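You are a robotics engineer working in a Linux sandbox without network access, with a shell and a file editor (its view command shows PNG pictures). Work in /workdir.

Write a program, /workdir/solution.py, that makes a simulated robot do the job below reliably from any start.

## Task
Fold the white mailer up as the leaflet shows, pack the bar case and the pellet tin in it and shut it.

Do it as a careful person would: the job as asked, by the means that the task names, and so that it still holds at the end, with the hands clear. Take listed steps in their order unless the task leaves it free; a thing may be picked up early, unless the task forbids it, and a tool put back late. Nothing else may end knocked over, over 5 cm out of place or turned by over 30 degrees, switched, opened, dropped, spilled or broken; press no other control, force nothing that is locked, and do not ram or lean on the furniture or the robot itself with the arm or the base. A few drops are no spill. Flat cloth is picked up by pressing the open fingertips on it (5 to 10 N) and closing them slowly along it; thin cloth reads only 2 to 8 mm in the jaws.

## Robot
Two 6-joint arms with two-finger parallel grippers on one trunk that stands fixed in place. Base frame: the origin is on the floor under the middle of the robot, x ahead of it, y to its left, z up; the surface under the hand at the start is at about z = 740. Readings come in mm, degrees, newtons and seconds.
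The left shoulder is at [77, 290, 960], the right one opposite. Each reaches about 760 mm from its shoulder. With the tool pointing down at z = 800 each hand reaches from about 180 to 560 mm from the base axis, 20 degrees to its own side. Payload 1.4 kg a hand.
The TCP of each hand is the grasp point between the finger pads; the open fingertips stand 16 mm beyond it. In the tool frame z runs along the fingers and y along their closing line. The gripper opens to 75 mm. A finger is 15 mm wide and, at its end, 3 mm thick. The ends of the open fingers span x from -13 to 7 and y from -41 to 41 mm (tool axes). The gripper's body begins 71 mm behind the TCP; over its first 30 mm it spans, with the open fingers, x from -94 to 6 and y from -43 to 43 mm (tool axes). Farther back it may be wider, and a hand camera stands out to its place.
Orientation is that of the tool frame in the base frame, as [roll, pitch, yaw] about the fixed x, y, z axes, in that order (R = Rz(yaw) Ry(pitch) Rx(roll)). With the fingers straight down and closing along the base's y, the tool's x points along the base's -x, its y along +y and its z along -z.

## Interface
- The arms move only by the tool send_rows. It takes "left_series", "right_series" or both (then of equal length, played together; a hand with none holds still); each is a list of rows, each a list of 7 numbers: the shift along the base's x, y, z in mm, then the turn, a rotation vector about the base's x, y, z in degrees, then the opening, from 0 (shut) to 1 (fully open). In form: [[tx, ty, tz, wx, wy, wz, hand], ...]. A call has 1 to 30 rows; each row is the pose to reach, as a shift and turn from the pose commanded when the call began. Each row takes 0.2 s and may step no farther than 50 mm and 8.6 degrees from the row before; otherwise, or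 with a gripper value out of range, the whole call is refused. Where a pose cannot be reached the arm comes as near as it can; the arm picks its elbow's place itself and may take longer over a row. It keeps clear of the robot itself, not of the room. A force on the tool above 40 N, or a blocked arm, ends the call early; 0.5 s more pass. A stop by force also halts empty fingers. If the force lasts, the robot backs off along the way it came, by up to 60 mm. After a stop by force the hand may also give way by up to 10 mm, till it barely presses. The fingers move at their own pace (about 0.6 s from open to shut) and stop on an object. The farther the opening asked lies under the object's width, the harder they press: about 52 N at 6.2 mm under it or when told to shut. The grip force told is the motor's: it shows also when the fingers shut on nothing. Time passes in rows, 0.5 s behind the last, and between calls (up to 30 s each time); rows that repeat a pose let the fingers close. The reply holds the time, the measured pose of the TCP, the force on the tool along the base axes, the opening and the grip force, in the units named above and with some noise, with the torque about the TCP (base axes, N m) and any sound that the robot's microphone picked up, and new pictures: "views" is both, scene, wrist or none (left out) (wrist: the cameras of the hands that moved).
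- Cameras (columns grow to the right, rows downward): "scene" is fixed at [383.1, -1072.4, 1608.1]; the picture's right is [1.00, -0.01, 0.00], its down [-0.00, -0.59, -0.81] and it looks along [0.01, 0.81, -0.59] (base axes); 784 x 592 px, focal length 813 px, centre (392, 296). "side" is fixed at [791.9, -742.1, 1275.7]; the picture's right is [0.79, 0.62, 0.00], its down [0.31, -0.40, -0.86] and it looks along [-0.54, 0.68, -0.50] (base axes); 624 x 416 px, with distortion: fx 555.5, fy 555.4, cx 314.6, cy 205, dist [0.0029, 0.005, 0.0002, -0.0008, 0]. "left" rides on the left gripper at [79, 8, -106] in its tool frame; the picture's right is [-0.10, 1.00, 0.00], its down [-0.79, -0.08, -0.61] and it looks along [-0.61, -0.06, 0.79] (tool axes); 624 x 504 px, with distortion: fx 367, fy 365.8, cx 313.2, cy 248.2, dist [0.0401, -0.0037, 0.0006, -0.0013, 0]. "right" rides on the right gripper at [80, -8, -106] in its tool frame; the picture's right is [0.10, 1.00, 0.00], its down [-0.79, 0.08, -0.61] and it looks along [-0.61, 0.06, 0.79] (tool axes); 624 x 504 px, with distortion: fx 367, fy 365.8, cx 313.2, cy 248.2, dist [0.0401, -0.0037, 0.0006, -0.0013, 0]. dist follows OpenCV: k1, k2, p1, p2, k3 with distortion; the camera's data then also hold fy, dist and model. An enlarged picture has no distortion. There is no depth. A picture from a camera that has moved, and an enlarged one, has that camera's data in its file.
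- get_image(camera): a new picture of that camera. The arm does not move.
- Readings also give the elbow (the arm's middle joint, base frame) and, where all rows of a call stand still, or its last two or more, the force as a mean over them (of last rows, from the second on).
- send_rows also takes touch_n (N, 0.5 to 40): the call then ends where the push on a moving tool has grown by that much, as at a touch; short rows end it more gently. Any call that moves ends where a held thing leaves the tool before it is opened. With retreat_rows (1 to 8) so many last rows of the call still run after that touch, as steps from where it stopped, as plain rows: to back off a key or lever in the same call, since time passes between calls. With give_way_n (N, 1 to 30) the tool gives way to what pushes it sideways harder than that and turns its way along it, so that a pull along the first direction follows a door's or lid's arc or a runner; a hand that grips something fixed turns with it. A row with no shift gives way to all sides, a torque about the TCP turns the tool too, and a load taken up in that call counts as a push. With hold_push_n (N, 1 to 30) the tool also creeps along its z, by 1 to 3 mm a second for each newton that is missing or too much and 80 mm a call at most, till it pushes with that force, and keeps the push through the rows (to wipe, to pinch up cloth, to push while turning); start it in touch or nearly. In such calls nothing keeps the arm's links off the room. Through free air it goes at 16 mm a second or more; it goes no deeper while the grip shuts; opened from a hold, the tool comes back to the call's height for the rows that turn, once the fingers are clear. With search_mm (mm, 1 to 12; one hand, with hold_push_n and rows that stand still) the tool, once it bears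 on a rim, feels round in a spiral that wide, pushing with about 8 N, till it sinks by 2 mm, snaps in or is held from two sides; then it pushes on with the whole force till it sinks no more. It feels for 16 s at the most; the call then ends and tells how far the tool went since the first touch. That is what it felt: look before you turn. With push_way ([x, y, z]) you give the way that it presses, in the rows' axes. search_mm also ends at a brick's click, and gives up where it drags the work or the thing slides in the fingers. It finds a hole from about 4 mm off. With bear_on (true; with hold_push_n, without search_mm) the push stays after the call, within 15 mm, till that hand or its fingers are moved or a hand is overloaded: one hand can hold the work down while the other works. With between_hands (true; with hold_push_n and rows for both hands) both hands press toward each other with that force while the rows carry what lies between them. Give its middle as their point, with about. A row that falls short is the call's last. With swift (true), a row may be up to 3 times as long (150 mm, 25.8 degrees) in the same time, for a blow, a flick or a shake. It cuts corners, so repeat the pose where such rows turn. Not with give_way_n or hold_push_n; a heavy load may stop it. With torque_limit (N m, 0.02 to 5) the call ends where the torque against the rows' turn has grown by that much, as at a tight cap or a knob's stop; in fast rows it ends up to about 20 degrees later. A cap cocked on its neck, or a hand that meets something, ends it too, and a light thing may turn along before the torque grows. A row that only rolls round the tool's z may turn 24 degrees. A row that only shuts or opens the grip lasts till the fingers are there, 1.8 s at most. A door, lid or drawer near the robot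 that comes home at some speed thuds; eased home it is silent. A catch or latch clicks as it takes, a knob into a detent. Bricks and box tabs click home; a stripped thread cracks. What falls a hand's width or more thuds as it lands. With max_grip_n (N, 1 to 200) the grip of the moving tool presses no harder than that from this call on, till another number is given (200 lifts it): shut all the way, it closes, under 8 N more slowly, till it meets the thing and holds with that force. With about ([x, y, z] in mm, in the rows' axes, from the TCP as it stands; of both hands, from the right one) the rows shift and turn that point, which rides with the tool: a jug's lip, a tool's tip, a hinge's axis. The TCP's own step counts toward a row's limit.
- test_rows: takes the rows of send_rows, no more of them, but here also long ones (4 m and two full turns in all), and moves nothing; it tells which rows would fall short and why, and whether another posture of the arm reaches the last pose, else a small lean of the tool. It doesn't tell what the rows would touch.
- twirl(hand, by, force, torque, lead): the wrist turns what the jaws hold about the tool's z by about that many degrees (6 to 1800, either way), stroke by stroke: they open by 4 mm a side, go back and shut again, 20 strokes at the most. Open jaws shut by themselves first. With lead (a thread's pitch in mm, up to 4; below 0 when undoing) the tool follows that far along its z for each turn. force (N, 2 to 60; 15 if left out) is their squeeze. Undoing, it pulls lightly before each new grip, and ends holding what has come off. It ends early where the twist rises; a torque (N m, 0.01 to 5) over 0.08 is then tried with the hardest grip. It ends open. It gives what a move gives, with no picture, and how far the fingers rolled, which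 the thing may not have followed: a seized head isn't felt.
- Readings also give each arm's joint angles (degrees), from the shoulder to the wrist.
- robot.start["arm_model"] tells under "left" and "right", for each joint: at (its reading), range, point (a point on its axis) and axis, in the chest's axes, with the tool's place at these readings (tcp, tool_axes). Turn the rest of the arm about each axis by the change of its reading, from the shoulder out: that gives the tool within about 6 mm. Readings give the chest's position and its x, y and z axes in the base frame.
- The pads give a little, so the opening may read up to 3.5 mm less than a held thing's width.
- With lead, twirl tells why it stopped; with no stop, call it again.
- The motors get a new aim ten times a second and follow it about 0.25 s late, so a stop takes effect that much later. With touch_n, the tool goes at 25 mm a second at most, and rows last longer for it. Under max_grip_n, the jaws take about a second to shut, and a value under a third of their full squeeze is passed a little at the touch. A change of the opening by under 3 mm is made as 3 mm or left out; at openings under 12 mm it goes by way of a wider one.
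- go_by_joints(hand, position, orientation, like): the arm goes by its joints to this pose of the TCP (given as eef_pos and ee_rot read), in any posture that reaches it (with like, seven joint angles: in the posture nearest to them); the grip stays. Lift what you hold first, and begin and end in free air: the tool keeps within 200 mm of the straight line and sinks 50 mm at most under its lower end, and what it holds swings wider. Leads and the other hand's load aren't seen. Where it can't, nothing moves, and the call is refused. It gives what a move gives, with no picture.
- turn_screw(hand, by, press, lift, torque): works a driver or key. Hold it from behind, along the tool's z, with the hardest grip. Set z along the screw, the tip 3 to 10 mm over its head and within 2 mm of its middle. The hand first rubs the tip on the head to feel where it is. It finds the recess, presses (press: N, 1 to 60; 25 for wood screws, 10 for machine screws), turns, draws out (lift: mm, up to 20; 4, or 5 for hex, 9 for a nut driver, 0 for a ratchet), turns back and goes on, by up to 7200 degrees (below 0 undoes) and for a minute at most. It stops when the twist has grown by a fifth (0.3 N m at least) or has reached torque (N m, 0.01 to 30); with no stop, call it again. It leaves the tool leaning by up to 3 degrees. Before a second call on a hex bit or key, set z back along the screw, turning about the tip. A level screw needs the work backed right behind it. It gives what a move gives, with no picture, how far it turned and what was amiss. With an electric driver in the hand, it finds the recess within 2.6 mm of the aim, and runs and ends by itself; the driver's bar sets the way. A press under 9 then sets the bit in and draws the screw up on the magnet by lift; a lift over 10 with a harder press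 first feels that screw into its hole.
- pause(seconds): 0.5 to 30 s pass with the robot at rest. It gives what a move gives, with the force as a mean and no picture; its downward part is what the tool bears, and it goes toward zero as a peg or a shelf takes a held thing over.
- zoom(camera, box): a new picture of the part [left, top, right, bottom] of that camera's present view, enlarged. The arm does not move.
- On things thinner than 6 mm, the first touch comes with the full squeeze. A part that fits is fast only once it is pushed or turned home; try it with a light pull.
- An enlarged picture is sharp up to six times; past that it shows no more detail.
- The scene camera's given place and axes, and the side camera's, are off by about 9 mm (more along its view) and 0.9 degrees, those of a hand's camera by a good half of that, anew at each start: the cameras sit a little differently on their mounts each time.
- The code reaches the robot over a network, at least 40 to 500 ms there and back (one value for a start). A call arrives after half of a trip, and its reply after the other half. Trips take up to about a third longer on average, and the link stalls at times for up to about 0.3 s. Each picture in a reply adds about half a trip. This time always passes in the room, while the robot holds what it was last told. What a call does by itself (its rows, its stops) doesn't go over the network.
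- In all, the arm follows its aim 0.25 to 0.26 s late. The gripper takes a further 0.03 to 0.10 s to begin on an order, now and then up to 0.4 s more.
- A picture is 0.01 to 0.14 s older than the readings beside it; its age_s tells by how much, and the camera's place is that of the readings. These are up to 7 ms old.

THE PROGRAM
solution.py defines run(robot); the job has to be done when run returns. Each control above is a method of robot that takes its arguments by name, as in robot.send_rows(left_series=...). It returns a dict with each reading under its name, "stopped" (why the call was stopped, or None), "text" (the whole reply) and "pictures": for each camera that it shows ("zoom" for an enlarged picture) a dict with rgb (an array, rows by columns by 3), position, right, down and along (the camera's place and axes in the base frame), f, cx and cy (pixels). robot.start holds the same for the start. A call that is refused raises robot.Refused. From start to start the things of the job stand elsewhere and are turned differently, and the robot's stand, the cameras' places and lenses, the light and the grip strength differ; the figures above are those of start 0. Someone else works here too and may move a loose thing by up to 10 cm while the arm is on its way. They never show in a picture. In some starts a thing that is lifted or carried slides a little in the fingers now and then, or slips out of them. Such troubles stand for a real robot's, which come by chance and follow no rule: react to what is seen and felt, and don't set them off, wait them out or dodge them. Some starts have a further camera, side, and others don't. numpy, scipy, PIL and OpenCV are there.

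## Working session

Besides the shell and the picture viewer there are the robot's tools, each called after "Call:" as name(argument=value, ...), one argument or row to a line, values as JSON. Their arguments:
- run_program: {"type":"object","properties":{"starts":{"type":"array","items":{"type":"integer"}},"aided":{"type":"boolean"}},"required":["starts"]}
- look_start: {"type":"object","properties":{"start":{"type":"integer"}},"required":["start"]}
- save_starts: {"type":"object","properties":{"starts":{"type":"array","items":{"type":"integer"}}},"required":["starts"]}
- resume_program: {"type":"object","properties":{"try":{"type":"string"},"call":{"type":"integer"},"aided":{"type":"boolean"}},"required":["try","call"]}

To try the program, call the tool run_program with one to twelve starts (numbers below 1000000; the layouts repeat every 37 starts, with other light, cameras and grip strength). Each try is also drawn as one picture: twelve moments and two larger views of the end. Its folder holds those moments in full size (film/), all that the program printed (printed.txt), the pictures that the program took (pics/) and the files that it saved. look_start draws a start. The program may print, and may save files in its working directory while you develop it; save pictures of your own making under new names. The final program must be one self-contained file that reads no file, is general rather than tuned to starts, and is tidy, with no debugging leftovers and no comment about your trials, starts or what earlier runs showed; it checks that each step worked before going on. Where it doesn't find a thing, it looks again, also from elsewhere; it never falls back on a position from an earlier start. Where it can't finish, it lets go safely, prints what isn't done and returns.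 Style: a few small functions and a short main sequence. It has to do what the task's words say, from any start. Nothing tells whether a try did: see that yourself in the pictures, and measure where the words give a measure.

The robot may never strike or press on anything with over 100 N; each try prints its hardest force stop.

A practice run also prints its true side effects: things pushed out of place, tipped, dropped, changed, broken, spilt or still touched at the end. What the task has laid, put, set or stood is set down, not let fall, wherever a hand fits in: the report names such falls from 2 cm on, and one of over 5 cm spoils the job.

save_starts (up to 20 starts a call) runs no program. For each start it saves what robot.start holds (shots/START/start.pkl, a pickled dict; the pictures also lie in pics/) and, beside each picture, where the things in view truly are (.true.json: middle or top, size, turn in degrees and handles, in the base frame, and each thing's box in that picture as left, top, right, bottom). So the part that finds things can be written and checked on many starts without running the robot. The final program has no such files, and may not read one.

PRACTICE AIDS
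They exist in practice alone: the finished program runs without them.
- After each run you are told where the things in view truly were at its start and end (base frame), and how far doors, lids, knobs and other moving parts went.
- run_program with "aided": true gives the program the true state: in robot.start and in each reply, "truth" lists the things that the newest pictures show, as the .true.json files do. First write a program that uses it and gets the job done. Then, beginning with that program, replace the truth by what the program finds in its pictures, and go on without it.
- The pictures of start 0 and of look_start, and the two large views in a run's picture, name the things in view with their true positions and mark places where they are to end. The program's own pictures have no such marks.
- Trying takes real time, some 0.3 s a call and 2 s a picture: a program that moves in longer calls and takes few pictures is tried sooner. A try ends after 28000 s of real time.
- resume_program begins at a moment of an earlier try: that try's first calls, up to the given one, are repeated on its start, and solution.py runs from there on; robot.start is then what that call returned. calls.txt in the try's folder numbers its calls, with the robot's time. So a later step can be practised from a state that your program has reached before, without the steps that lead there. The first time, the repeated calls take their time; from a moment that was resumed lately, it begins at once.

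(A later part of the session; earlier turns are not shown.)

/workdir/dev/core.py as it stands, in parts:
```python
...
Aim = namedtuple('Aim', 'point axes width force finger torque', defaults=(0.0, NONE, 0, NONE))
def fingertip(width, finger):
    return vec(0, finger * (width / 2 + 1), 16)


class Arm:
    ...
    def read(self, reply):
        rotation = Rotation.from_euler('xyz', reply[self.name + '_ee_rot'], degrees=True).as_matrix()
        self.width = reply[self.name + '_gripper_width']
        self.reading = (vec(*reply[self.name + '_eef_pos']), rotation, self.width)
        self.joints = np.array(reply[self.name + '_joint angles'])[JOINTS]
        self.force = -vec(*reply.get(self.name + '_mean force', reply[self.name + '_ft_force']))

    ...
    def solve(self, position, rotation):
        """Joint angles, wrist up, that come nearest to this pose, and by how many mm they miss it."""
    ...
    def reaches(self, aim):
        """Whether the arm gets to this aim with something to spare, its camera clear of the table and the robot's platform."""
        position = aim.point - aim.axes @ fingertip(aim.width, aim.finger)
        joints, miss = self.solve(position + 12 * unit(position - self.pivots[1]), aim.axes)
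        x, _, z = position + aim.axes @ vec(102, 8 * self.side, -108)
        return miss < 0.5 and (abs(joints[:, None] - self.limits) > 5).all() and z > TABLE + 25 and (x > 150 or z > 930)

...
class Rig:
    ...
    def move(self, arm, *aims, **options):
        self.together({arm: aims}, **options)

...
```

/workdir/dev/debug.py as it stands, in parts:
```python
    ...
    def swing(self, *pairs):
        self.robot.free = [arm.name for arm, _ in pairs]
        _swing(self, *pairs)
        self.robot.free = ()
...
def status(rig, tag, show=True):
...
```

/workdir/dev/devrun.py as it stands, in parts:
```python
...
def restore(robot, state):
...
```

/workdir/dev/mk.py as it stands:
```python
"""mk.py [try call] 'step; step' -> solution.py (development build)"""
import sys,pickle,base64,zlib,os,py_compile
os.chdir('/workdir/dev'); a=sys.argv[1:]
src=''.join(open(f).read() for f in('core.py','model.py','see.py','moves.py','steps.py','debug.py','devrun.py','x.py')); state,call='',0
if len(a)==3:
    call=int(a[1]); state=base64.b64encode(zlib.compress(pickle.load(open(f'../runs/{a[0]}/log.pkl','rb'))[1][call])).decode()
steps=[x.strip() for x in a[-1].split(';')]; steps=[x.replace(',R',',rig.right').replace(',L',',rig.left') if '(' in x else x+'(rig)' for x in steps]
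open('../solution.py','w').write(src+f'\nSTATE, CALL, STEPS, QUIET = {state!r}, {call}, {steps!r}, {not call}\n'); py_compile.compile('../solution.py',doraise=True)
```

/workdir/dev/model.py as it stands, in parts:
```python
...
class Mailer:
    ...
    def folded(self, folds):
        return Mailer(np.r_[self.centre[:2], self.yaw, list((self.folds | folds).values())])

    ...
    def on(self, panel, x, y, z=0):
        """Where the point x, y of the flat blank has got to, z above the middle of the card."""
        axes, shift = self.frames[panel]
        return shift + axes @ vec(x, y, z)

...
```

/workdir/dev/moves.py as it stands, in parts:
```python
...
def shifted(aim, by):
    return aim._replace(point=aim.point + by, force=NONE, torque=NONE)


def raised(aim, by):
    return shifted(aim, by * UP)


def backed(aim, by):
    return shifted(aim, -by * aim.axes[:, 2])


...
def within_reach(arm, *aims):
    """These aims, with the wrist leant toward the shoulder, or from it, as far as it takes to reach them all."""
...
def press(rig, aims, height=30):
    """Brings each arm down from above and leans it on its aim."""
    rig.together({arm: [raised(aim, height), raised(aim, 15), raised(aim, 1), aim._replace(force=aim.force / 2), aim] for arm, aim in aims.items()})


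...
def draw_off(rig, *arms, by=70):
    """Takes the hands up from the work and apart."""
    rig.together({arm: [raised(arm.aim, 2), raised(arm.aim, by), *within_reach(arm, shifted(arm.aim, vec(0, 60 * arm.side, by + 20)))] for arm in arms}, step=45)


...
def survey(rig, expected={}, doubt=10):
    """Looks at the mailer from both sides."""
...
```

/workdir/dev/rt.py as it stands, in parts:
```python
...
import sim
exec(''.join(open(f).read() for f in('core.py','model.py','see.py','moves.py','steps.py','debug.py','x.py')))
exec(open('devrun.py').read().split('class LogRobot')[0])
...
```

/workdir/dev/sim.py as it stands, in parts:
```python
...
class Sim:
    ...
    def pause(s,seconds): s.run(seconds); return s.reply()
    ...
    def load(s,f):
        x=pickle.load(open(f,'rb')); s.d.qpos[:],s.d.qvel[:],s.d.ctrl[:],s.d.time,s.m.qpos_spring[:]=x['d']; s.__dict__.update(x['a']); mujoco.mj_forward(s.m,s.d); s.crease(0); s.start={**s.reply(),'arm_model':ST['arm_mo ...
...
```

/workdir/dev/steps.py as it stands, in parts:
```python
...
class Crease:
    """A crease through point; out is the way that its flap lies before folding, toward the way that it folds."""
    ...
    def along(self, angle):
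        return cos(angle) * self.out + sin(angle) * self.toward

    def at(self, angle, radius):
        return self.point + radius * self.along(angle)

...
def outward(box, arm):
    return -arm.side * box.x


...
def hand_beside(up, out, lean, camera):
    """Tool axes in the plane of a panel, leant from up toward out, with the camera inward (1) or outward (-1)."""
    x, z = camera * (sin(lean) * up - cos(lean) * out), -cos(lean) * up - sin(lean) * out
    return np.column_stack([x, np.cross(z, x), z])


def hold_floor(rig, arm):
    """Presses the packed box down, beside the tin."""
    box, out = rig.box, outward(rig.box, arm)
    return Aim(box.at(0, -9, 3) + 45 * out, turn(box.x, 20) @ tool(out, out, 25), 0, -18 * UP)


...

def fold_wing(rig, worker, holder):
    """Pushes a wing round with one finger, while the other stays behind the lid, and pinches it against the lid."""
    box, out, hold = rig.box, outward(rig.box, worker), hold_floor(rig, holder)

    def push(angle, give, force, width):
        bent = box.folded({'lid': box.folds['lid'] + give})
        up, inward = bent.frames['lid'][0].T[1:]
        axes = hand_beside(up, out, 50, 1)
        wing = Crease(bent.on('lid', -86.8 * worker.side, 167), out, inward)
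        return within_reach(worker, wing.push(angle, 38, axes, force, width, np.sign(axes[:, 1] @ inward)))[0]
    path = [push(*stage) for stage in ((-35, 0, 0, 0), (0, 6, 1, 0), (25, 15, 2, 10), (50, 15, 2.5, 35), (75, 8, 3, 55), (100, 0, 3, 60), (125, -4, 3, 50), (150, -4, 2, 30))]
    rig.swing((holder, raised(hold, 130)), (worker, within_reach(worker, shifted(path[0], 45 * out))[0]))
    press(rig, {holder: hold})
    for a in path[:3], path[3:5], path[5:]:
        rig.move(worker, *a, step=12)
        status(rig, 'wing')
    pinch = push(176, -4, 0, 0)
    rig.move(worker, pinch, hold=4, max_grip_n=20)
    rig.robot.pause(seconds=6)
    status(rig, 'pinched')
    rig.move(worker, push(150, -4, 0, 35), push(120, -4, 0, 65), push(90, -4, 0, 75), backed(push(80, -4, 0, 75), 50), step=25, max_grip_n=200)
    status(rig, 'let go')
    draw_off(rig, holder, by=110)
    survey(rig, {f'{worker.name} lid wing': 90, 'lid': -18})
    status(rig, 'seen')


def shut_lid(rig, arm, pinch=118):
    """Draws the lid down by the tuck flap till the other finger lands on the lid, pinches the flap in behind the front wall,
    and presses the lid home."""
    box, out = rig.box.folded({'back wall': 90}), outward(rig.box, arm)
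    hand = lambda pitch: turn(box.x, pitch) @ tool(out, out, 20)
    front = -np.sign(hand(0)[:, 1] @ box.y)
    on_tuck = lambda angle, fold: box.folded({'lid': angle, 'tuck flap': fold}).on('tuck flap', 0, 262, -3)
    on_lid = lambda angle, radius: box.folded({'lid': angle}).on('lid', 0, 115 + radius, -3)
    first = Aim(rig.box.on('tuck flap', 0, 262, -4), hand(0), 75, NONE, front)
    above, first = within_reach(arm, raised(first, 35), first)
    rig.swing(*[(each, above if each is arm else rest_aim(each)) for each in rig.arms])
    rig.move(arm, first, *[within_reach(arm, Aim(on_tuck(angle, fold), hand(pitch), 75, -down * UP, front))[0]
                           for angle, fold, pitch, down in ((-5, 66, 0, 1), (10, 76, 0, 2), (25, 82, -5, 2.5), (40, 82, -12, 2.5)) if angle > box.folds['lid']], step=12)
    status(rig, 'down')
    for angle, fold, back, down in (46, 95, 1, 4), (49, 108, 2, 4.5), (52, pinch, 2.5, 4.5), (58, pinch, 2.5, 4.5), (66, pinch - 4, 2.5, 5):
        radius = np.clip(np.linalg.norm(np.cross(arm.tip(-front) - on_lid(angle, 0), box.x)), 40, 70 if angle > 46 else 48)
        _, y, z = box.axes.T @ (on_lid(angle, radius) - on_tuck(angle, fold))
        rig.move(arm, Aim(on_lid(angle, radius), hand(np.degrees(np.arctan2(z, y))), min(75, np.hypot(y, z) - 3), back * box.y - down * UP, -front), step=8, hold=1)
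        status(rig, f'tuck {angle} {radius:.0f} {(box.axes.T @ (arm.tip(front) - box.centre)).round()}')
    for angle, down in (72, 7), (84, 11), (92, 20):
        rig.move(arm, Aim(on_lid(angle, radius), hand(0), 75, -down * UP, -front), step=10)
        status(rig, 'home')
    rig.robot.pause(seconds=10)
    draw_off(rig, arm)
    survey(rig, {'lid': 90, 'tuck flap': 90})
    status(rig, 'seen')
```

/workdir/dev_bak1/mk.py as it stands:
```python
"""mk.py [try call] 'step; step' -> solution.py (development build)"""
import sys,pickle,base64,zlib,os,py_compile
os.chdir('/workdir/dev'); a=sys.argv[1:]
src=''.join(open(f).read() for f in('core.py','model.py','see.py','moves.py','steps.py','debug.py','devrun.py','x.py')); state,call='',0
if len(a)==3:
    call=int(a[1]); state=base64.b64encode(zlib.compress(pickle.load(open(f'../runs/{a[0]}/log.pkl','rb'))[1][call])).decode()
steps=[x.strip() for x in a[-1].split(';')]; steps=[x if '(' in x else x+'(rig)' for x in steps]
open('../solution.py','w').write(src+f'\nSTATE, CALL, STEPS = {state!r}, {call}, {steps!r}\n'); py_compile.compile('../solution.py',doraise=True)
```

View /tmp/f.png

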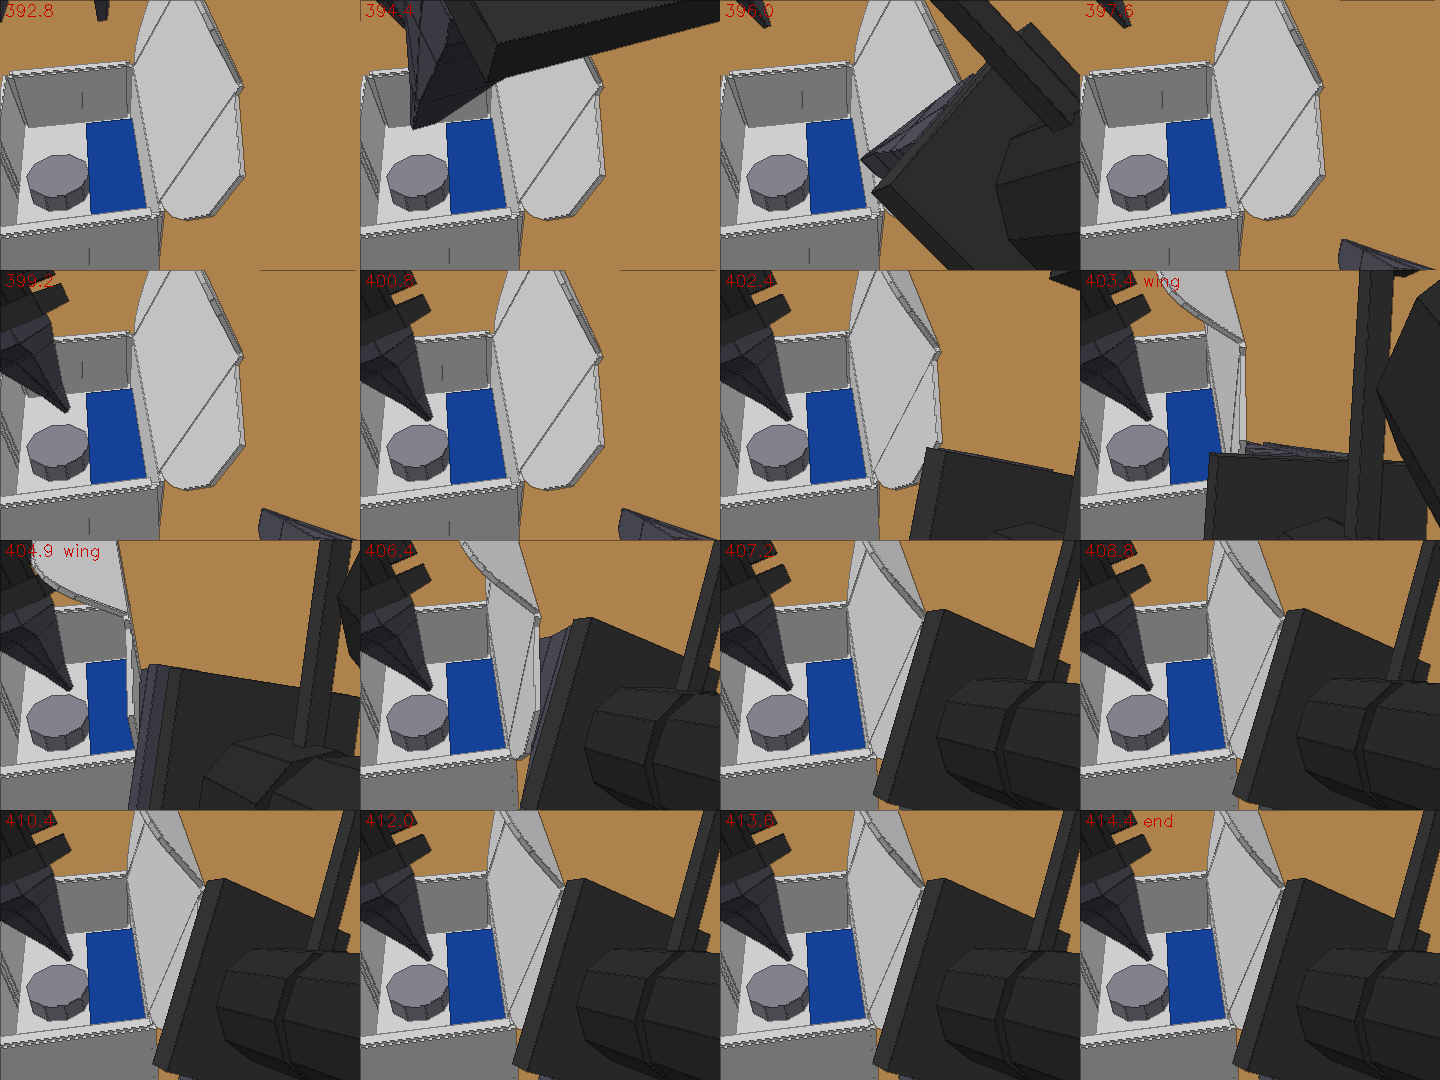

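```bash
cd /workdir/dev; export OMP_NUM_THREADS=1; python3 - <<'E'
s=open('steps.py').read()
a=s.index('def fold_wing'); b=s.index('def shut_lid')
s=s[:a]+'''def fold_wing(rig, worker, holder):
    """Grips a wing and rolls it forward; then pushes it on with one finger, the other behind the lid, and pinches it flat."""
    box, out, hold = rig.box, outward(rig.box, worker), hold_floor(rig, holder)
    rest = box.folds['lid'] + box.folds['back wall'] - 90
    upright = max(rest, -12)

    def wing_at(lid):
        bent = box.folded({'lid': lid + 90 - box.folds['back wall']})
        up, inward = bent.frames['lid'][0].T[1:]
        return Crease(bent.on('lid', -86.8 * worker.side, 170), out, inward), up

    def grip(angle, lid, width=0):
        wing, up = wing_at(lid)
        return Aim(wing.at(angle, 24), hand_beside(up, wing.along(angle), 50, 1), width)

    def push(angle, lid, force, width):
        wing, up = wing_at(lid)
        axes = hand_beside(up, out, 50, 1)
        return within_reach(worker, wing.push(angle, 36, axes, force, width, np.sign(axes[:, 1] @ wing.toward)))[0]
    first = grip(box.folds[worker.name + ' lid wing'], upright, 60)._replace(point=grip(box.folds[worker.name + ' lid wing'], rest).point)
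    rig.swing((holder, raised(hold, 130)), (worker, within_reach(worker, backed(first, 70))[0]))
    press(rig, {holder: hold})
    path = [grip(angle, upright) for angle in np.linspace(box.folds[worker.name + ' lid wing'], 100, 6)]
    rig.move(worker, *within_reach(worker, first), path[0]._replace(width=30), step=20)
    rig.move(worker, path[0], hold=3, max_grip_n=30)
    status(rig, 'gripped')
    rig.move(worker, *path, step=15)
    status(rig, 'rolled')
    rig.move(worker, grip(75, upright), grip(55, upright), grip(50, upright, 45), backed(grip(50, upright, 45), 60), step=25, max_grip_n=200)
    status(rig, 'let go')
    path = [push(*stage) for stage in ((20, rest, 0, 20), (50, rest + 3, 1, 35), (75, rest + 5, 2, 55), (100, rest + 3, 3, 55),
                                       (125, (rest + upright) / 2, 3, 45), (150, upright, 2, 28))]
    rig.move(worker, within_reach(worker, shifted(path[0], 45 * out))[0], step=45)
    for a in path[:2], path[2:4], path[4:]:
        rig.move(worker, *a, step=12)
        status(rig, 'wing')
    rig.move(worker, push(176, upright, 0, 0), hold=4, max_grip_n=20)
    rig.robot.pause(seconds=6)
    status(rig, 'pinched')
    last = push(85, upright, 0, 75)
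    rig.move(worker, push(150, upright, 0, 35), push(120, upright, 0, 65), last, *within_reach(worker, backed(last, 50)), step=25, max_grip_n=200)
    status(rig, 'let go')
    draw_off(rig, holder, by=110)
    survey(rig, {f'{worker.name} lid wing': 90, 'lid': -18})
    status(rig, 'seen')


'''+s[b:]
open('steps.py','w').write(s)
E
python3 rt.py A2 A3 'fold_wing(rig,R,L); fold_wing(rig,L,R); shut_lid(rig,R)' | cut -c1-260
```

```text
gripped: box 361,2,-89 FW81 BW85 lid-24 TF54 RFE80 RBE81 ROW86 RWT96 RIW91 LFE80 LBE81 LOW87 LWT95 LIW91 | at360,2,-88 FW84 BW89 lid-11 TF55 RFE90 RBE90 ROW90 RWT90 RIW90 LFE90 LBE90 LOW90 LWT90 LIW90 @b-1,31,10,0 @p1,-16,10 | L -46,-10,5 e -1,-1,2 F 1,1,-25 |
FAILED the right hand cannot reach [ 426. -106.  858.]
```

```bash
cd /workdir/dev; export OMP_NUM_THREADS=1; cat > /tmp/t.py <<'E'
import sys
sys.path.insert(0,'/workdir/dev')
from sim import *
exec(''.join(open(f).read() for f in('core.py','model.py','see.py','moves.py','steps.py','debug.py','x.py')))
exec(open('devrun.py').read().split('class LogRobot')[0])
s=Sim(edge=230,err=0.05,seed=1); s.load(f'/tmp/A2.sim'); rig=restore(s,open(f'/tmp/A2.rig','rb').read())
box=rig.box; w=rig.right; out=outward(box,w)
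for cam in 1,-1:
  for lam in 35,50,65,80:
    for lid in -12,0:
      print(cam,lam,lid,end=': ')
      for a in 0,30,60,90:
        bent=box.folded({'lid':lid+5}); up,inward=bent.frames['lid'][0].T[1:]
        wing=Crease(bent.on('lid',-86.8*w.side,170),out,inward)
        aim=Aim(wing.at(a,24),hand_beside(up,wing.along(a),lam,cam))
        j,m=w.solve(aim.point-aim.axes@fingertip(0,0),aim.axes)
        print('ok' if w.reaches(aim) else '--',j[3:].round().astype(int),end=' ')
      print()
E
python3 /tmp/t.py
```

```text
1 35 -12: ok [57 54 97] -- [ 28  62 118] -- [ 14  82 118] -- [  26  105 -118] 
1 35 0: ok [39 55 98] -- [  8  65 118] -- [ -9  88 118] -- [   7  115 -118] 
1 50 -12: ok [51 40 94] -- [  3  51 118] -- [ -17   85 -118] -- [   3  116 -118] 
1 50 0: ok [33 40 94] -- [-19  53 118] -- [-47  87 118] -- [ -20  126 -118] 
1 65 -12: ok [45 25 90] -- [-30  41 118] -- [ -57   87 -118] -- [ -26  127 -118] 
1 65 0: ok [28 25 90] -- [-55  42 118] -- [-88  79 118] -- [ -57  137 -118] 
1 80 -12: ok [40 10 87] -- [-76  35 118] -- [ -88  106 -118] -- [ -64  137 -118] 
1 80 0: ok [24 10 87] -- [-88  33 118] -- [-58   9 103] -- [ -88  147 -118] 
-1 35 -12: ok [ 62  53 -71] ok [ 37  64 -34] ok [29 83 -1] ok [ 36 102  31] 
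-1 35 0: ok [ 42  57 -69] ok [ 19  69 -33] ok [11 90  0] ok [ 19 110  32] 
-1 50 -12: ok [ 54  39 -74] ok [ 16  55 -31] ok [ 4 83  1] ok [ 15 112  31] 
-1 50 0: ok [ 35  41 -73] ok [ -3  59 -31] ok [-16  90   0] ok [ -4 121  30] 
-1 65 -12: ok [ 47  24 -77] ok [-12  45 -24] ok [-24  83   3] ok [ -9 122  28] 
-1 65 0: ok [ 28  26 -76] ok [-32  48 -25] ok [-48  89   0] ok [-33 131  24] 
-1 80 -12: ok [ 40  10 -80] ok [-50  38 -11] ok [-58  85   4] ok [-40 132  21] 
-1 80 0: ok [ 22  10 -79] ok [-74  39 -13] -- [-88  89   0] ok [-75 140  12] 
```

```bash
cd /workdir/dev; export OMP_NUM_THREADS=1; python3 - <<'E'
s=open('steps.py').read()
s=s.replace("hand_beside(up, wing.along(angle), 50, 1), width)","hand_beside(up, wing.along(angle), 58, -1), width)")
s=s.replace("' lid wing'], 100, 6)]","' lid wing'], 90, 6)]")
s=s.replace("grip(75, upright), grip(55, upright), grip(50, upright, 45), backed(grip(50, upright, 45), 60), step=25","grip(65, upright), grip(45, upright), grip(40, upright, 45), backed(grip(40, upright, 45), 70), step=25")
s=s.replace("    rig.move(worker, within_reach(worker, shifted(path[0], 45 * out))[0], step=45)\n","    rig.swing((worker, within_reach(worker, shifted(path[0], 55 * out))[0]))\n")
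open('steps.py','w').write(s)
E
python3 rt.py A2 A3 'fold_wing(rig,R,L); fold_wing(rig,L,R); shut_lid(rig,R)' | cut -c1-260
```

```text
gripped: box 361,2,-89 FW81 BW85 lid-24 TF54 RFE80 RBE81 ROW86 RWT96 RIW91 LFE80 LBE81 LOW87 LWT95 LIW91 | at360,2,-89 FW84 BW89 lid-12 TF55 RFE90 RBE90 ROW90 RWT90 RIW90 LFE90 LBE90 LOW90 LWT90 LIW90 @b-1,31,10,1 @p2,-16,10 | L -46,-10,5 e -1,-1,2 F 1,1,-25 |
rolled: at360,2,-88 BW86 lid-8 RLW90 @b-1,31,10,0 @p1,-16,10 | R 86,47,124 e -1,0,3 F -4,3,-2 w3
let go: BW84 lid-24 RLW45 | R 151,26,165 e 0,0,1 F 1,-2,-1 w45
wing: BW86 lid-22 RLW56 | R 112,58,124 e -0,-2,1 F -3,-6,0 w35
wing: at361,2,-88 RLW102 @b-1,30,10,0 @p1,-17,10 | R 84,52,127 e 1,2,0 F -4,5,-1 w55
wing: lid-17 RLW143 @b-2,31,10,0 | R 62,58,122 e 5,7,1 F -5,-4,-1 w28
pinched: BW89 lid-11 RLW180 | R 58,64,119 e 7,-2,2 F -6,0,-2 w3
let go: at360,2,-88 BW84 lid-23 RLW102 @b-1,31,10,0 @p1,-16,10 | R 132,44,156 e 1,1,2 F 1,2,1
merits [428, 377]: RLW99
seen: box 361,2,-88 FW82 BW85 lid-24 TF58 RFE80 RBE81 RLW99 ROW86 RWT96 RIW91 LFE80 LBE81 LOW87 LWT95 LIW91 |
gripped: at361,2,-89 BW89 lid-12 LLW1 @b-1,30,10,1 @p2,-17,10 | L -111,67,118 e -0,-4,2 F 1,-2,-1 w3 | R 46,-10,5 e 1,-1,2 F -1,1,-25
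rolled: BW85 lid-7 LLW90 @b-1,31,10,0 | L -86,47,124 e 1,0,3 F 4,3,-2 w3
let go: BW84 lid-23 LLW45 | L -151,27,165 e 0,0,1 F -2,-2,-1 w45
wing: BW86 LLW55 | L -112,58,124 e 0,-2,1 F 3,-5,1 w35
wing: LLW103 @p3,-17,10 | L -84,53,128 e -1,2,0 F 4,4,-1 w55
wing: lid-17 LLW144 @b-0,31,10,0 @p3,-16,10 | L -62,58,122 e -5,7,1 F 5,-4,-1 w28
pinched: BW90 lid-11 LLW180 | L -58,63,119 e -7,-2,2 F 7,1,-2 w3
let go: BW84 lid-23 LLW102 @b-1,31,10,0 @p3,-17,10 | L -132,44,156 e -1,1,1 F -1,2,1
merits [435, 393]: LLW99
seen: box 362,2,-89 FW82 BW85 lid-23 TF58 RFE80 RBE81 RLW99 ROW87 RWT96 RIW91 LFE80 LBE81 LLW98 LOW87 LWT95 LIW91 |
down: BW90 lid43 TF80 | R -1,-53,120 e -1,-2,-3 F 1,-1,-3
tuck 46 48 [ -0. -55. 105.]: lid49 TF87 | R -0,16,97 e -0,-5,-1 F 3,-3,-5 w70
tuck 49 51 [ -0. -48.  91.]: lid53 TF105 | R -0,13,95 e -0,-4,-4 F 3,-2,-4 w60
tuck 52 52 [ -0. -43.  83.]: lid57 TF115 @p3,-16,10 | R -0,11,92 e -0,-4,-4 F 3,-1,-4 w53
tuck 58 53 [ -0. -45.  72.]: at362,2,-89 lid63 @b-0,30,10,0 @p3,-17,10 | R -0,7,88 e -0,-4,-5 F 3,-1,-3 w53
tuck 66 53 [  0. -48.  59.]: lid71 TF112 | R 0,4,82 e 0,-3,-5 F 3,-1,-3 w55
home: at362,1,-89 TF99 @b-1,31,10,0 @p2,-17,10 | R 2,8,81 e 2,3,-1 F -2,3,-6
home: lid92 TF88 @b-1,30,10,0 | R 3,3,63 e 3,1,-8 F 3,-5,-10
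home:
merits [378, 219]: at361,1,-89 lid88 TF91 @b-1,31,10,0 @p2,-16,10
seen: box 362,1,-89 FW82 BW90 lid81 TF89 RFE80 RBE82 RLW99 ROW87 RWT96 RIW91 LFE80 LBE82 LLW98 LOW88 LWT96 LIW91 |
```

```bash
cd /workdir/dev; python3 mk.py "find_blank; park(rig,L,CASE); park(rig,R,TIN); line_up; $(cat seq.txt)"
```

```text
(no output)
```

Call:
run_program(
  starts=[25,8,0,3,14,32],
  aided=true,
)

```text
start 25: the program ran to its end; ended at 286 s after 119 calls; force stops 0; side effects: none; picture: runs/028_start25/film.png
truly, at the start (base frame, mm): white mailer middle [407.0, -8.0, 741.0], turned -83.0 degrees; bar case middle [676.0, 225.0, 748.0], turned 100.0 degrees; white mailer inside top [411.0, -7.0, 743.0], turned -83.0 degrees; pellet tin middle [322.0, -237.0, 748.0], turned -14.0 degrees; white mailer right front ear middle [339.0, -135.0, 741.0], turned to -0.0 degrees (shut 90.0, open 0.0); white mailer front wall middle [324.0, -18.0, 741.0], turned to 0.0 degrees (shut 90.0, open 0.0); white mailer right outer wall middle [423.0, -136.0, 741.0], turned to -0.0 degrees (shut 90.0, open 0.0); white mailer right wall top middle [427.0, -169.0, 741.0], turned to 0.0 degrees (shut 90.0, open 0.0); white mailer right inner wall middle [431.0, -202.0, 741.0], turned to 0.0 degrees (shut 90.0, open 0.0); white mailer right back ear middle [504.0, -116.0, 741.0], turned to 0.0 degrees (shut 90.0, open 0.0); white mailer back wall middle [492.0, 2.0, 741.0], turned to -0.0 degrees (shut 90.0, open 0.0); white mailer left front ear middle [311.0, 100.0, 741.0], turned to -0.0 degrees (shut 90.0, open 0.0); white mailer left outer wall middle [392.0, 120.0, 741.0], turned to -0.0 degrees (shut 90.0, open 0.0); white mailer right lid wing middle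 [587.0, -96.0, 741.0], turned to 0.0 degrees (shut 90.0, open 0.0); white mailer left wall top middle [388.0, 154.0, 741.0], turned to 0.0 degrees (shut 90.0, open 0.0); white mailer left back ear middle [476.0, 120.0, 741.0], turned to 0.0 degrees (shut 90.0, open 0.0)
truly, at the end (base frame, mm): white mailer middle [362.0, 1.0, 741.0], turned -91.0 degrees; bar case middle [389.0, 471.0, 748.0], turned 134.0 degrees; white mailer inside top [366.0, 1.0, 743.0], turned -91.0 degrees; pellet tin middle [386.0, -480.0, 748.0], turned -57.0 degrees; white mailer tuck flap middle [505.0, -1.0, 901.0], turned to -1.2 degrees (shut 90.0, open 0.0); white mailer right lid wing middle [451.0, -110.0, 842.0], turned to 0.0 degrees (shut 90.0, open 0.0); white mailer lid middle [452.0, 0.0, 842.0], turned to -40.2 degrees (shut 90.0, open 0.0); white mailer right inner wall middle [360.0, -195.0, 742.0], turned to 0.0 degrees (shut 90.0, open 0.0); white mailer right wall top middle [360.0, -162.0, 742.0], turned to 0.0 degrees (shut 90.0, open 0.0); white mailer left lid wing middle [453.0, 109.0, 842.0], turned to 0.1 degrees (shut 90.0, open 0.0); white mailer front wall middle [307.0, 1.0, 772.0], turned to 88.3 degrees (shut 90.0, open 0.0); white mailer right front ear middle [290.0, -111.0, 770.0], turned to -41.5 degrees (shut 90.0, open 0.0); white mailer back wall middle [417.0, 0.0, 772.0], turned to 88.6 degrees (shut 90.0, open 0.0); white mailer right back ear middle [432.0, -112.0, 770.0], turned to -44.6 degrees (shut 90.0, open 0.0); white mailer right outer wall middle [361.0, -128.0, 742.0], turned to 0.5 degrees (shut 90.0, open 0.0); white mailer left front ear middle [292.0, 114.0, 770.0], turned to -41.5 degrees (shut 90.0, open 0.0)
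truly, parts that move: white mailer right front ear turns from 90 (shut) to 0 (open) degrees: -0 at the start, -73.1 to -0 on the way, -41.5 at the end; white mailer front wall turns from 90 (shut) to 0 (open) degrees: 0 at the start, 0 to 159.4 on the way, 88.3 at the end; white mailer right outer wall turns from 90 (shut) to 0 (open) degrees: -0 at the start, -0.1 to 0.6 on the way, 0.5 at the end; white mailer right wall top turns from 90 (shut) to 0 (open) degrees: 0 at the start, 0 to 0 on the way, 0 at the end; white mailer right inner wall turns from 90 (shut) to 0 (open) degrees: 0 at the start, 0 to 0 on the way, 0 at the end; white mailer right back ear turns from 90 (shut) to 0 (open) degrees: 0 at the start, -77.8 to 0 on the way, -44.6 at the end; white mailer back wall turns from 90 (shut) to 0 (open) degrees: -0 at the start, -0.3 to 160.9 on the way, 88.6 at the end; white mailer left front ear turns from 90 (shut) to 0 (open) degrees: -0 at the start, -73.1 to -0 on the way, -41.5 at the end
short right 232.43865172769677 114.62832866420526
short left 116.78648111525544 15.095068731891928
short right 144.3583993071874 109.84468208754352
FAILED fold_ears(rig,rig.left,rig.right) the right hand cannot reach [ 204. -359.  853.]

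start 8: the program ran to its end; ended at 18 s after 15 calls; force stops 0; side effects: none; picture: runs/028_start8/film.png
truly, at the start (base frame, mm): white mailer middle [457.0, -141.0, 741.0], turned -122.0 degrees; bar case middle [524.0, 249.0, 748.0], turned 125.0 degrees; white mailer inside top [461.0, -143.0, 743.0], turned -122.0 degrees; pellet tin middle [541.0, -434.0, 748.0], turned 19.0 degrees; white mailer right inner wall middle [354.0, -307.0, 741.0], turned to 0.0 degrees (shut 90.0, open 0.0); white mailer right wall top middle [372.0, -279.0, 741.0], turned to 0.0 degrees (shut 90.0, open 0.0); white mailer right outer wall middle [389.0, -250.0, 741.0], turned to -0.0 degrees (shut 90.0, open 0.0); white mailer right back ear middle [466.0, -285.0, 741.0], turned to 0.0 degrees (shut 90.0, open 0.0); white mailer right lid wing middle [542.0, -322.0, 741.0], turned to 0.0 degrees (shut 90.0, open 0.0)
truly, at the end (base frame, mm): white mailer middle [457.0, -141.0, 741.0], turned -122.0 degrees; bar case middle [524.0, 249.0, 748.0], turned 125.0 degrees; white mailer inside top [461.0, -143.0, 743.0], turned -122.0 degrees; pellet tin middle [541.0, -434.0, 748.0], turned 19.0 degrees; white mailer left front ear middle [449.0, 4.0, 741.0], turned to -0.0 degrees (shut 90.0, open 0.0); white mailer right back ear middle [466.0, -285.0, 741.0], turned to 0.0 degrees (shut 90.0, open 0.0); white mailer right wall top middle [372.0, -279.0, 741.0], turned to 0.0 degrees (shut 90.0, open 0.0); white mailer right inner wall middle [354.0, -307.0, 741.0], turned to 0.0 degrees (shut 90.0, open 0.0); white mailer right outer wall middle [389.0, -250.0, 741.0], turned to -0.0 degrees (shut 90.0, open 0.0); white mailer front wall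 middle [386.0, -96.0, 741.0], turned to 0.0 degrees (shut 90.0, open 0.0); white mailer left outer wall middle [525.0, -31.0, 741.0], turned to -0.0 degrees (shut 90.0, open 0.0); white mailer right lid wing middle [542.0, -322.0, 741.0], turned to 0.0 degrees (shut 90.0, open 0.0); white mailer left wall top middle [543.0, -2.0, 741.0], turned to 0.0 degrees (shut 90.0, open 0.0); white mailer left inner wall middle [561.0, 26.0, 741.0], turned to 0.0 degrees (shut 90.0, open 0.0); white mailer right front ear middle [324.0, -198.0, 741.0], turned to -0.0 degrees (shut 90.0, open 0.0); white mailer back wall middle [529.0, -185.0, 741.0], turned to -0.0 degrees (shut 90.0, open 0.0)
truly, parts that move: white mailer right inner wall turns from 90 (shut) to 0 (open) degrees: 0 at the start, 0 to 0 on the way, 0 at the end; white mailer right wall top turns from 90 (shut) to 0 (open) degrees: 0 at the start, 0 to 0 on the way, 0 at the end; white mailer right outer wall turns from 90 (shut) to 0 (open) degrees: -0 at the start, -0 to -0 on the way, -0 at the end; white mailer right back ear turns from 90 (shut) to 0 (open) degrees: 0 at the start, 0 to 0 on the way, 0 at the end; white mailer right lid wing turns from 90 (shut) to 0 (open) degrees: 0 at the start, 0 to 0 on the way, 0 at the end; white mailer left front ear turns from 90 (shut) to 0 (open) degrees: -0 at the start, -0 to -0 on the way, -0 at the end; white mailer front wall turns from 90 (shut) to 0 (open) degrees: 0 at the start, 0 to 0 on the way, 0 at the end; white mailer left outer wall turns from 90 (shut) to 0 (open) degrees: -0 at the start, -0 to -0 on the way, -0 at the end
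FAILED find_blank(rig) the mailer was lost from sight

start 0: the program ran to its end; ended at 206 s after 94 calls; force stops 0; side effects: none; picture: runs/028_start0/film.png
truly, at the start (base frame, mm): white mailer middle [317.0, -29.0, 741.0], turned -44.0 degrees; bar case middle [300.0, 367.0, 748.0], turned -77.0 degrees; white mailer inside top [320.0, -26.0, 743.0], turned -44.0 degrees; pellet tin middle [401.0, -360.0, 748.0], turned -40.0 degrees; white mailer right front ear middle [345.0, -171.0, 741.0], turned to -0.0 degrees (shut 90.0, open 0.0); white mailer right wall top middle [434.0, -142.0, 741.0], turned to 0.0 degrees (shut 90.0, open 0.0); white mailer right outer wall middle [410.0, -118.0, 741.0], turned to -0.0 degrees (shut 90.0, open 0.0); white mailer right inner wall middle [458.0, -165.0, 741.0], turned to 0.0 degrees (shut 90.0, open 0.0); white mailer left back ear middle [290.0, 113.0, 741.0], turned to 0.0 degrees (shut 90.0, open 0.0); white mailer left lid wing middle [355.0, 168.0, 741.0], turned to 0.0 degrees (shut 90.0, open 0.0); white mailer front wall middle [259.0, -89.0, 741.0], turned to 0.0 degrees (shut 90.0, open 0.0); white mailer right back ear middle [460.0, -51.0, 741.0], turned to 0.0 degrees (shut 90.0, open 0.0); white mailer left outer wall middle [224.0, 61.0, 741.0], turned to -0.0 degrees (shut 90.0, open 0.0); white mailer left wall top middle [200.0, 84.0, 741.0], turned to 0.0 degrees (shut 90.0, open 0.0); white mailer back wall middle [376.0, 32.0, 741.0], turned to -0.0 degrees (shut 90.0, open 0.0); white mailer left inner wall middle [176.0, 107.0, 741.0], turned to 0.0 degrees (shut 90.0, open 0.0)
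truly, at the end (base frame, mm): white mailer middle [345.0, -38.0, 742.0], turned -1.0 degrees; bar case middle [381.0, 474.0, 748.0], turned -63.0 degrees; white mailer inside top [345.0, -35.0, 743.0], turned -1.0 degrees; pellet tin middle [383.0, -479.0, 748.0], turned -59.0 degrees; white mailer tuck flap middle [348.0, 94.0, 906.0], turned to -1.2 degrees (shut 90.0, open 0.0); white mailer lid middle [346.0, 46.0, 844.0], turned to -39.5 degrees (shut 90.0, open 0.0); white mailer left lid wing middle [237.0, 48.0, 844.0], turned to 0.0 degrees (shut 90.0, open 0.0); white mailer right lid wing middle [456.0, 43.0, 844.0], turned to 0.0 degrees (shut 90.0, open 0.0); white mailer front wall middle [343.0, -97.0, 771.0], turned to 80.7 degrees (shut 90.0, open 0.0); white mailer right front ear middle [456.0, -115.0, 768.0], turned to -40.4 degrees (shut 90.0, open 0.0); white mailer left front ear middle [230.0, -110.0, 768.0], turned to -40.4 degrees (shut 90.0, open 0.0); white mailer back wall middle [346.0, 15.0, 772.0], turned to 91.8 degrees (shut 90.0, open 0.0); white mailer left back ear middle [234.0, 34.0, 771.0], turned to -44.4 degrees (shut 90.0, open 0.0); white mailer right back ear middle [458.0, 29.0, 771.0], turned to -44.4 degrees (shut 90.0, open 0.0); white mailer right outer wall middle [473.0, -42.0, 742.0], turned to 0.0 degrees (shut 90.0, open 0.0); white mailer left outer wall middle [216.0, -35.0, 742.0], turned to 0.0 degrees (shut 90.0, open 0.0)
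truly, parts that move: white mailer right front ear turns from 90 (shut) to 0 (open) degrees: -0 at the start, -71.7 to 0.2 on the way, -40.4 at the end; white mailer right wall top turns from 90 (shut) to 0 (open) degrees: 0 at the start, 0 to 0 on the way, 0 at the end; white mailer right outer wall turns from 90 (shut) to 0 (open) degrees: -0 at the start, -0.1 to 0.7 on the way, 0 at the end; white mailer right inner wall turns from 90 (shut) to 0 (open) degrees: 0 at the start, 0 to 0 on the way, 0 at the end; white mailer left back ear turns from 90 (shut) to 0 (open) degrees: 0 at the start, -77.4 to 0.1 on the way, -44.4 at the end; white mailer left lid wing turns from 90 (shut) to 0 (open) degrees: 0 at the start, 0 to 0 on the way, 0 at the end; white mailer front wall turns from 90 (shut) to 0 (open) degrees: 0 at the start, 0 to 159 on the way, 80.7 at the end; white mailer right back ear turns from 90 (shut) to 0 (open) degrees: 0 at the start, -77.4 to 0 on the way, -44.4 at the end
FAILED fold_back(rig) the mailer was lost from sight

start 3: the program ran to its end; ended at 19 s after 15 calls; force stops 0; side effects: none; picture: runs/028_start3/film.png
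truly, at the start (base frame, mm): white mailer middle [483.0, -65.0, 741.0], turned 2.0 degrees; bar case middle [363.0, 310.0, 748.0], turned 138.0 degrees; white mailer inside top [483.0, -61.0, 743.0], turned 2.0 degrees; pellet tin middle [533.0, -338.0, 748.0], turned -179.0 degrees; white mailer left lid wing middle [370.0, 100.0, 741.0], turned to 0.0 degrees (shut 90.0, open 0.0); white mailer left back ear middle [363.0, 15.0, 741.0], turned to 0.0 degrees (shut 90.0, open 0.0); white mailer left wall top middle [321.0, -69.0, 741.0], turned to -0.0 degrees (shut 90.0, open 0.0); white mailer left inner wall middle [287.0, -70.0, 741.0], turned to -0.0 degrees (shut 90.0, open 0.0); white mailer left outer wall middle [354.0, -68.0, 741.0], turned to -0.0 degrees (shut 90.0, open 0.0); white mailer lid middle [479.0, 102.0, 741.0], turned to -0.0 degrees (shut 90.0, open 0.0); white mailer back wall middle [481.0, 20.0, 741.0], turned to -0.0 degrees (shut 90.0, open 0.0); white mailer tuck flap middle [477.0, 182.0, 741.0], turned to -0.0 degrees (shut 90.0, open 0.0); white mailer left front ear middle [367.0, -151.0, 741.0], turned to -0.0 degrees (shut 90.0, open 0.0); white mailer right lid wing middle [588.0, 106.0, 741.0], turned to 0.0 degrees (shut 90.0, open 0.0); white mailer front wall middle [486.0, -149.0, 741.0], turned to 0.0 degrees (shut 90.0, open 0.0); white mailer right back ear middle [600.0, 21.0, 741.0], turned to 0.0 degrees (shut 90.0, open 0.0)
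truly, at the end (base frame, mm): white mailer middle [483.0, -65.0, 741.0], turned 2.0 degrees; bar case middle [363.0, 310.0, 748.0], turned 138.0 degrees; white mailer inside top [483.0, -61.0, 743.0], turned 2.0 degrees; pellet tin middle [533.0, -338.0, 748.0], turned -179.0 degrees; white mailer front wall middle [486.0, -149.0, 741.0], turned to 0.0 degrees (shut 90.0, open 0.0); white mailer left lid wing middle [370.0, 100.0, 741.0], turned to 0.0 degrees (shut 90.0, open 0.0); white mailer lid middle [479.0, 102.0, 741.0], turned to -0.0 degrees (shut 90.0, open 0.0); white mailer left front ear middle [367.0, -151.0, 741.0], turned to -0.0 degrees (shut 90.0, open 0.0); white mailer tuck flap middle [477.0, 182.0, 741.0], turned to -0.0 degrees (shut 90.0, open 0.0); white mailer back wall middle [481.0, 20.0, 741.0], turned to -0.0 degrees (shut 90.0, open 0.0); white mailer left back ear middle [363.0, 15.0, 741.0], turned to 0.0 degrees (shut 90.0, open 0.0); white mailer left outer wall middle [354.0, -68.0, 741.0], turned to -0.0 degrees (shut 90.0, open 0.0); white mailer left wall top middle [321.0, -69.0, 741.0], turned to -0.0 degrees (shut 90.0, open 0.0); white mailer right lid wing middle [588.0, 106.0, 741.0], turned to 0.0 degrees (shut 90.0, open 0.0); white mailer right front ear middle [604.0, -145.0, 741.0], turned to -0.0 degrees (shut 90.0, open 0.0); white mailer left inner wall middle [287.0, -70.0, 741.0], turned to -0.0 degrees (shut 90.0, open 0.0)
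truly, parts that move: white mailer left lid wing turns from 90 (shut) to 0 (open) degrees: 0 at the start, 0 to 0 on the way, 0 at the end; white mailer left back ear turns from 90 (shut) to 0 (open) degrees: 0 at the start, 0 to 0 on the way, 0 at the end; white mailer left wall top turns from 90 (shut) to 0 (open) degrees: -0 at the start, -0 to -0 on the way, -0 at the end; white mailer left inner wall turns from 90 (shut) to 0 (open) degrees: -0 at the start, -0 to -0 on the way, -0 at the end; white mailer left outer wall turns from 90 (shut) to 0 (open) degrees: -0 at the start, -0 to -0 on the way, -0 at the end; white mailer lid turns from 90 (shut) to 0 (open) degrees: -0 at the start, -0 to -0 on the way, -0 at the end; white mailer back wall turns from 90 (shut) to 0 (open) degrees: -0 at the start, -0 to -0 on the way, -0 at the end; white mailer tuck flap turns from 90 (shut) to 0 (open) degrees: -0 at the start, -0 to -0 on the way, -0 at the end
FAILED find_blank(rig) the mailer was lost from sight

start 14: the program ran to its end; ended at 205 s after 93 calls; force stops 0; side effects: none; picture: runs/028_start14/film.png
truly, at the start (base frame, mm): white mailer middle [428.0, 92.0, 741.0], turned -49.0 degrees; bar case middle [429.0, 391.0, 748.0], turned -119.0 degrees; white mailer inside top [431.0, 95.0, 743.0], turned -49.0 degrees; pellet tin middle [350.0, -211.0, 748.0], turned -96.0 degrees; white mailer front wall middle [364.0, 37.0, 741.0], turned to 0.0 degrees (shut 90.0, open 0.0); white mailer left inner wall middle [300.0, 241.0, 741.0], turned to 0.0 degrees (shut 90.0, open 0.0); white mailer left wall top middle [322.0, 216.0, 741.0], turned to 0.0 degrees (shut 90.0, open 0.0); white mailer left front ear middle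 [287.0, 128.0, 741.0], turned to -0.0 degrees (shut 90.0, open 0.0); white mailer left outer wall middle [344.0, 190.0, 741.0], turned to -0.0 degrees (shut 90.0, open 0.0); white mailer right front ear middle [442.0, -52.0, 741.0], turned to -0.0 degrees (shut 90.0, open 0.0); white mailer left back ear middle [413.0, 236.0, 741.0], turned to 0.0 degrees (shut 90.0, open 0.0); white mailer left lid wing middle [484.0, 284.0, 741.0], turned to 0.0 degrees (shut 90.0, open 0.0); white mailer right outer wall middle [512.0, -6.0, 741.0], turned to -0.0 degrees (shut 90.0, open 0.0); white mailer back wall middle [492.0, 147.0, 741.0], turned to -0.0 degrees (shut 90.0, open 0.0); white mailer right wall top middle [534.0, -31.0, 741.0], turned to 0.0 degrees (shut 90.0, open 0.0); white mailer right inner wall middle [556.0, -57.0, 741.0], turned to 0.0 degrees (shut 90.0, open 0.0)
truly, at the end (base frame, mm): white mailer middle [403.0, -26.0, 741.0], turned 1.0 degrees; bar case middle [355.0, 485.0, 748.0], turned -102.0 degrees; white mailer inside top [403.0, -22.0, 743.0], turned 1.0 degrees; pellet tin middle [382.0, -466.0, 748.0], turned -141.0 degrees; white mailer tuck flap middle [402.0, 108.0, 905.0], turned to -1.2 degrees (shut 90.0, open 0.0); white mailer lid middle [402.0, 59.0, 844.0], turned to -40.4 degrees (shut 90.0, open 0.0); white mailer left lid wing middle [293.0, 58.0, 844.0], turned to 0.0 degrees (shut 90.0, open 0.0); white mailer right lid wing middle [512.0, 60.0, 844.0], turned to 0.0 degrees (shut 90.0, open 0.0); white mailer front wall middle [404.0, -84.0, 771.0], turned to 81.1 degrees (shut 90.0, open 0.0); white mailer left front ear middle [292.0, -102.0, 768.0], turned to -42.5 degrees (shut 90.0, open 0.0); white mailer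 right front ear middle [517.0, -99.0, 768.0], turned to -42.5 degrees (shut 90.0, open 0.0); white mailer back wall middle [403.0, 27.0, 772.0], turned to 92.0 degrees (shut 90.0, open 0.0); white mailer left back ear middle [291.0, 43.0, 771.0], turned to -45.3 degrees (shut 90.0, open 0.0); white mailer right back ear middle [514.0, 46.0, 771.0], turned to -45.3 degrees (shut 90.0, open 0.0); white mailer left outer wall middle [274.0, -27.0, 742.0], turned to 0.0 degrees (shut 90.0, open 0.0); white mailer right outer wall middle [532.0, -24.0, 742.0], turned to 0.0 degrees (shut 90.0, open 0.0)
truly, parts that move: white mailer front wall turns from 90 (shut) to 0 (open) degrees: 0 at the start, 0 to 159.9 on the way, 81.1 at the end; white mailer left inner wall turns from 90 (shut) to 0 (open) degrees: 0 at the start, 0 to 0 on the way, 0 at the end; white mailer left wall top turns from 90 (shut) to 0 (open) degrees: 0 at the start, 0 to 0 on the way, -0 at the end; white mailer left front ear turns from 90 (shut) to 0 (open) degrees: -0 at the start, -74.8 to -0 on the way, -42.5 at the end; white mailer left outer wall turns from 90 (shut) to 0 (open) degrees: -0 at the start, -0.1 to 0.8 on the way, 0 at the end; white mailer right front ear turns from 90 (shut) to 0 (open) degrees: -0 at the start, -74.8 to 0.5 on the way, -42.5 at the end; white mailer left back ear turns from 90 (shut) to 0 (open) degrees: 0 at the start, -78.9 to 0 on the way, -45.3 at the end; white mailer left lid wing turns from 90 (shut) to 0 (open) degrees: 0 at the start, 0 to 0 on the way, 0 at the end
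FAILED fold_back(rig) the mailer was lost from sight

start 32: the program ran to its end; ended at 18 s after 15 calls; force stops 0; side effects: none; picture: runs/028_start32/film.png
truly, at the start (base frame, mm): white mailer middle [377.0, -52.0, 741.0], turned 52.0 degrees; bar case middle [637.0, 322.0, 748.0], turned -12.0 degrees; white mailer inside top [374.0, -50.0, 743.0], turned 52.0 degrees; pellet tin middle [435.0, -285.0, 748.0], turned -128.0 degrees; white mailer left outer wall middle [297.0, -153.0, 741.0], turned to -0.0 degrees (shut 90.0, open 0.0); white mailer left wall top middle [275.0, -180.0, 741.0], turned to 0.0 degrees (shut 90.0, open 0.0); white mailer left back ear middle [238.0, -94.0, 741.0], turned to 0.0 degrees (shut 90.0, open 0.0); white mailer left front ear middle [368.0, -197.0, 741.0], turned to -0.0 degrees (shut 90.0, open 0.0); white mailer left inner wall middle [255.0, -206.0, 741.0], turned to 0.0 degrees (shut 90.0, open 0.0); white mailer back wall middle [311.0, 0.0, 741.0], turned to -0.0 degrees (shut 90.0, open 0.0); white mailer front wall middle [443.0, -105.0, 741.0], turned to 0.0 degrees (shut 90.0, open 0.0); white mailer left lid wing middle [177.0, -34.0, 741.0], turned to 0.0 degrees (shut 90.0, open 0.0); white mailer lid middle [246.0, 52.0, 741.0], turned to -0.0 degrees (shut 90.0, open 0.0); white mailer right outer wall middle [457.0, 49.0, 741.0], turned to -0.0 degrees (shut 90.0, open 0.0); white mailer right back ear middle [386.0, 92.0, 741.0], turned to 0.0 degrees (shut 90.0, open 0.0); white mailer right front ear middle [516.0, -11.0, 741.0], turned to -0.0 degrees (shut 90.0, open 0.0)
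truly, at the end (base frame, mm): white mailer middle [377.0, -52.0, 741.0], turned 52.0 degrees; bar case middle [637.0, 322.0, 748.0], turned -12.0 degrees; white mailer inside top [374.0, -50.0, 743.0], turned 52.0 degrees; pellet tin middle [435.0, -285.0, 748.0], turned -128.0 degrees; white mailer left front ear middle [368.0, -197.0, 741.0], turned to -0.0 degrees (shut 90.0, open 0.0); white mailer right lid wing middle [314.0, 138.0, 741.0], turned to 0.0 degrees (shut 90.0, open 0.0); white mailer left outer wall middle [297.0, -153.0, 741.0], turned to -0.0 degrees (shut 90.0, open 0.0); white mailer right back ear middle [386.0, 92.0, 741.0], turned to 0.0 degrees (shut 90.0, open 0.0); white mailer left wall top middle [275.0, -180.0, 741.0], turned to 0.0 degrees (shut 90.0, open 0.0); white mailer left inner wall middle [255.0, -206.0, 741.0], turned to 0.0 degrees (shut 90.0, open 0.0); white mailer front wall middle [443.0, -105.0, 741.0], turned to 0.0 degrees (shut 90.0, open 0.0); white mailer left back ear middle [238.0, -94.0, 741.0], turned to 0.0 degrees (shut 90.0, open 0.0); white mailer lid middle [246.0, 52.0, 741.0], turned to -0.0 degrees (shut 90.0, open 0.0); white mailer right outer wall middle [457.0, 49.0, 741.0], turned to -0.0 degrees (shut 90.0, open 0.0); white mailer right wall top middle [478.0, 75.0, 741.0], turned to 0.0 degrees (shut 90.0, open 0.0); white mailer back wall middle [311.0, 0.0, 741.0], turned to -0.0 degrees (shut 90.0, open 0.0)
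truly, parts that move: white mailer left outer wall turns from 90 (shut) to 0 (open) degrees: -0 at the start, -0 to -0 on the way, -0 at the end; white mailer left wall top turns from 90 (shut) to 0 (open) degrees: 0 at the start, 0 to 0 on the way, 0 at the end; white mailer left back ear turns from 90 (shut) to 0 (open) degrees: 0 at the start, 0 to 0 on the way, 0 at the end; white mailer left front ear turns from 90 (shut) to 0 (open) degrees: -0 at the start, -0 to -0 on the way, -0 at the end; white mailer left inner wall turns from 90 (shut) to 0 (open) degrees: 0 at the start, 0 to 0 on the way, 0 at the end; white mailer back wall turns from 90 (shut) to 0 (open) degrees: -0 at the start, -0 to -0 on the way, -0 at the end; white mailer front wall turns from 90 (shut) to 0 (open) degrees: 0 at the start, 0 to 0 on the way, 0 at the end; white mailer left lid wing turns from 90 (shut) to 0 (open) degrees: 0 at the start, 0 to 0 on the way, 0 at the end
FAILED find_blank(rig) the mailer was lost from sight
```

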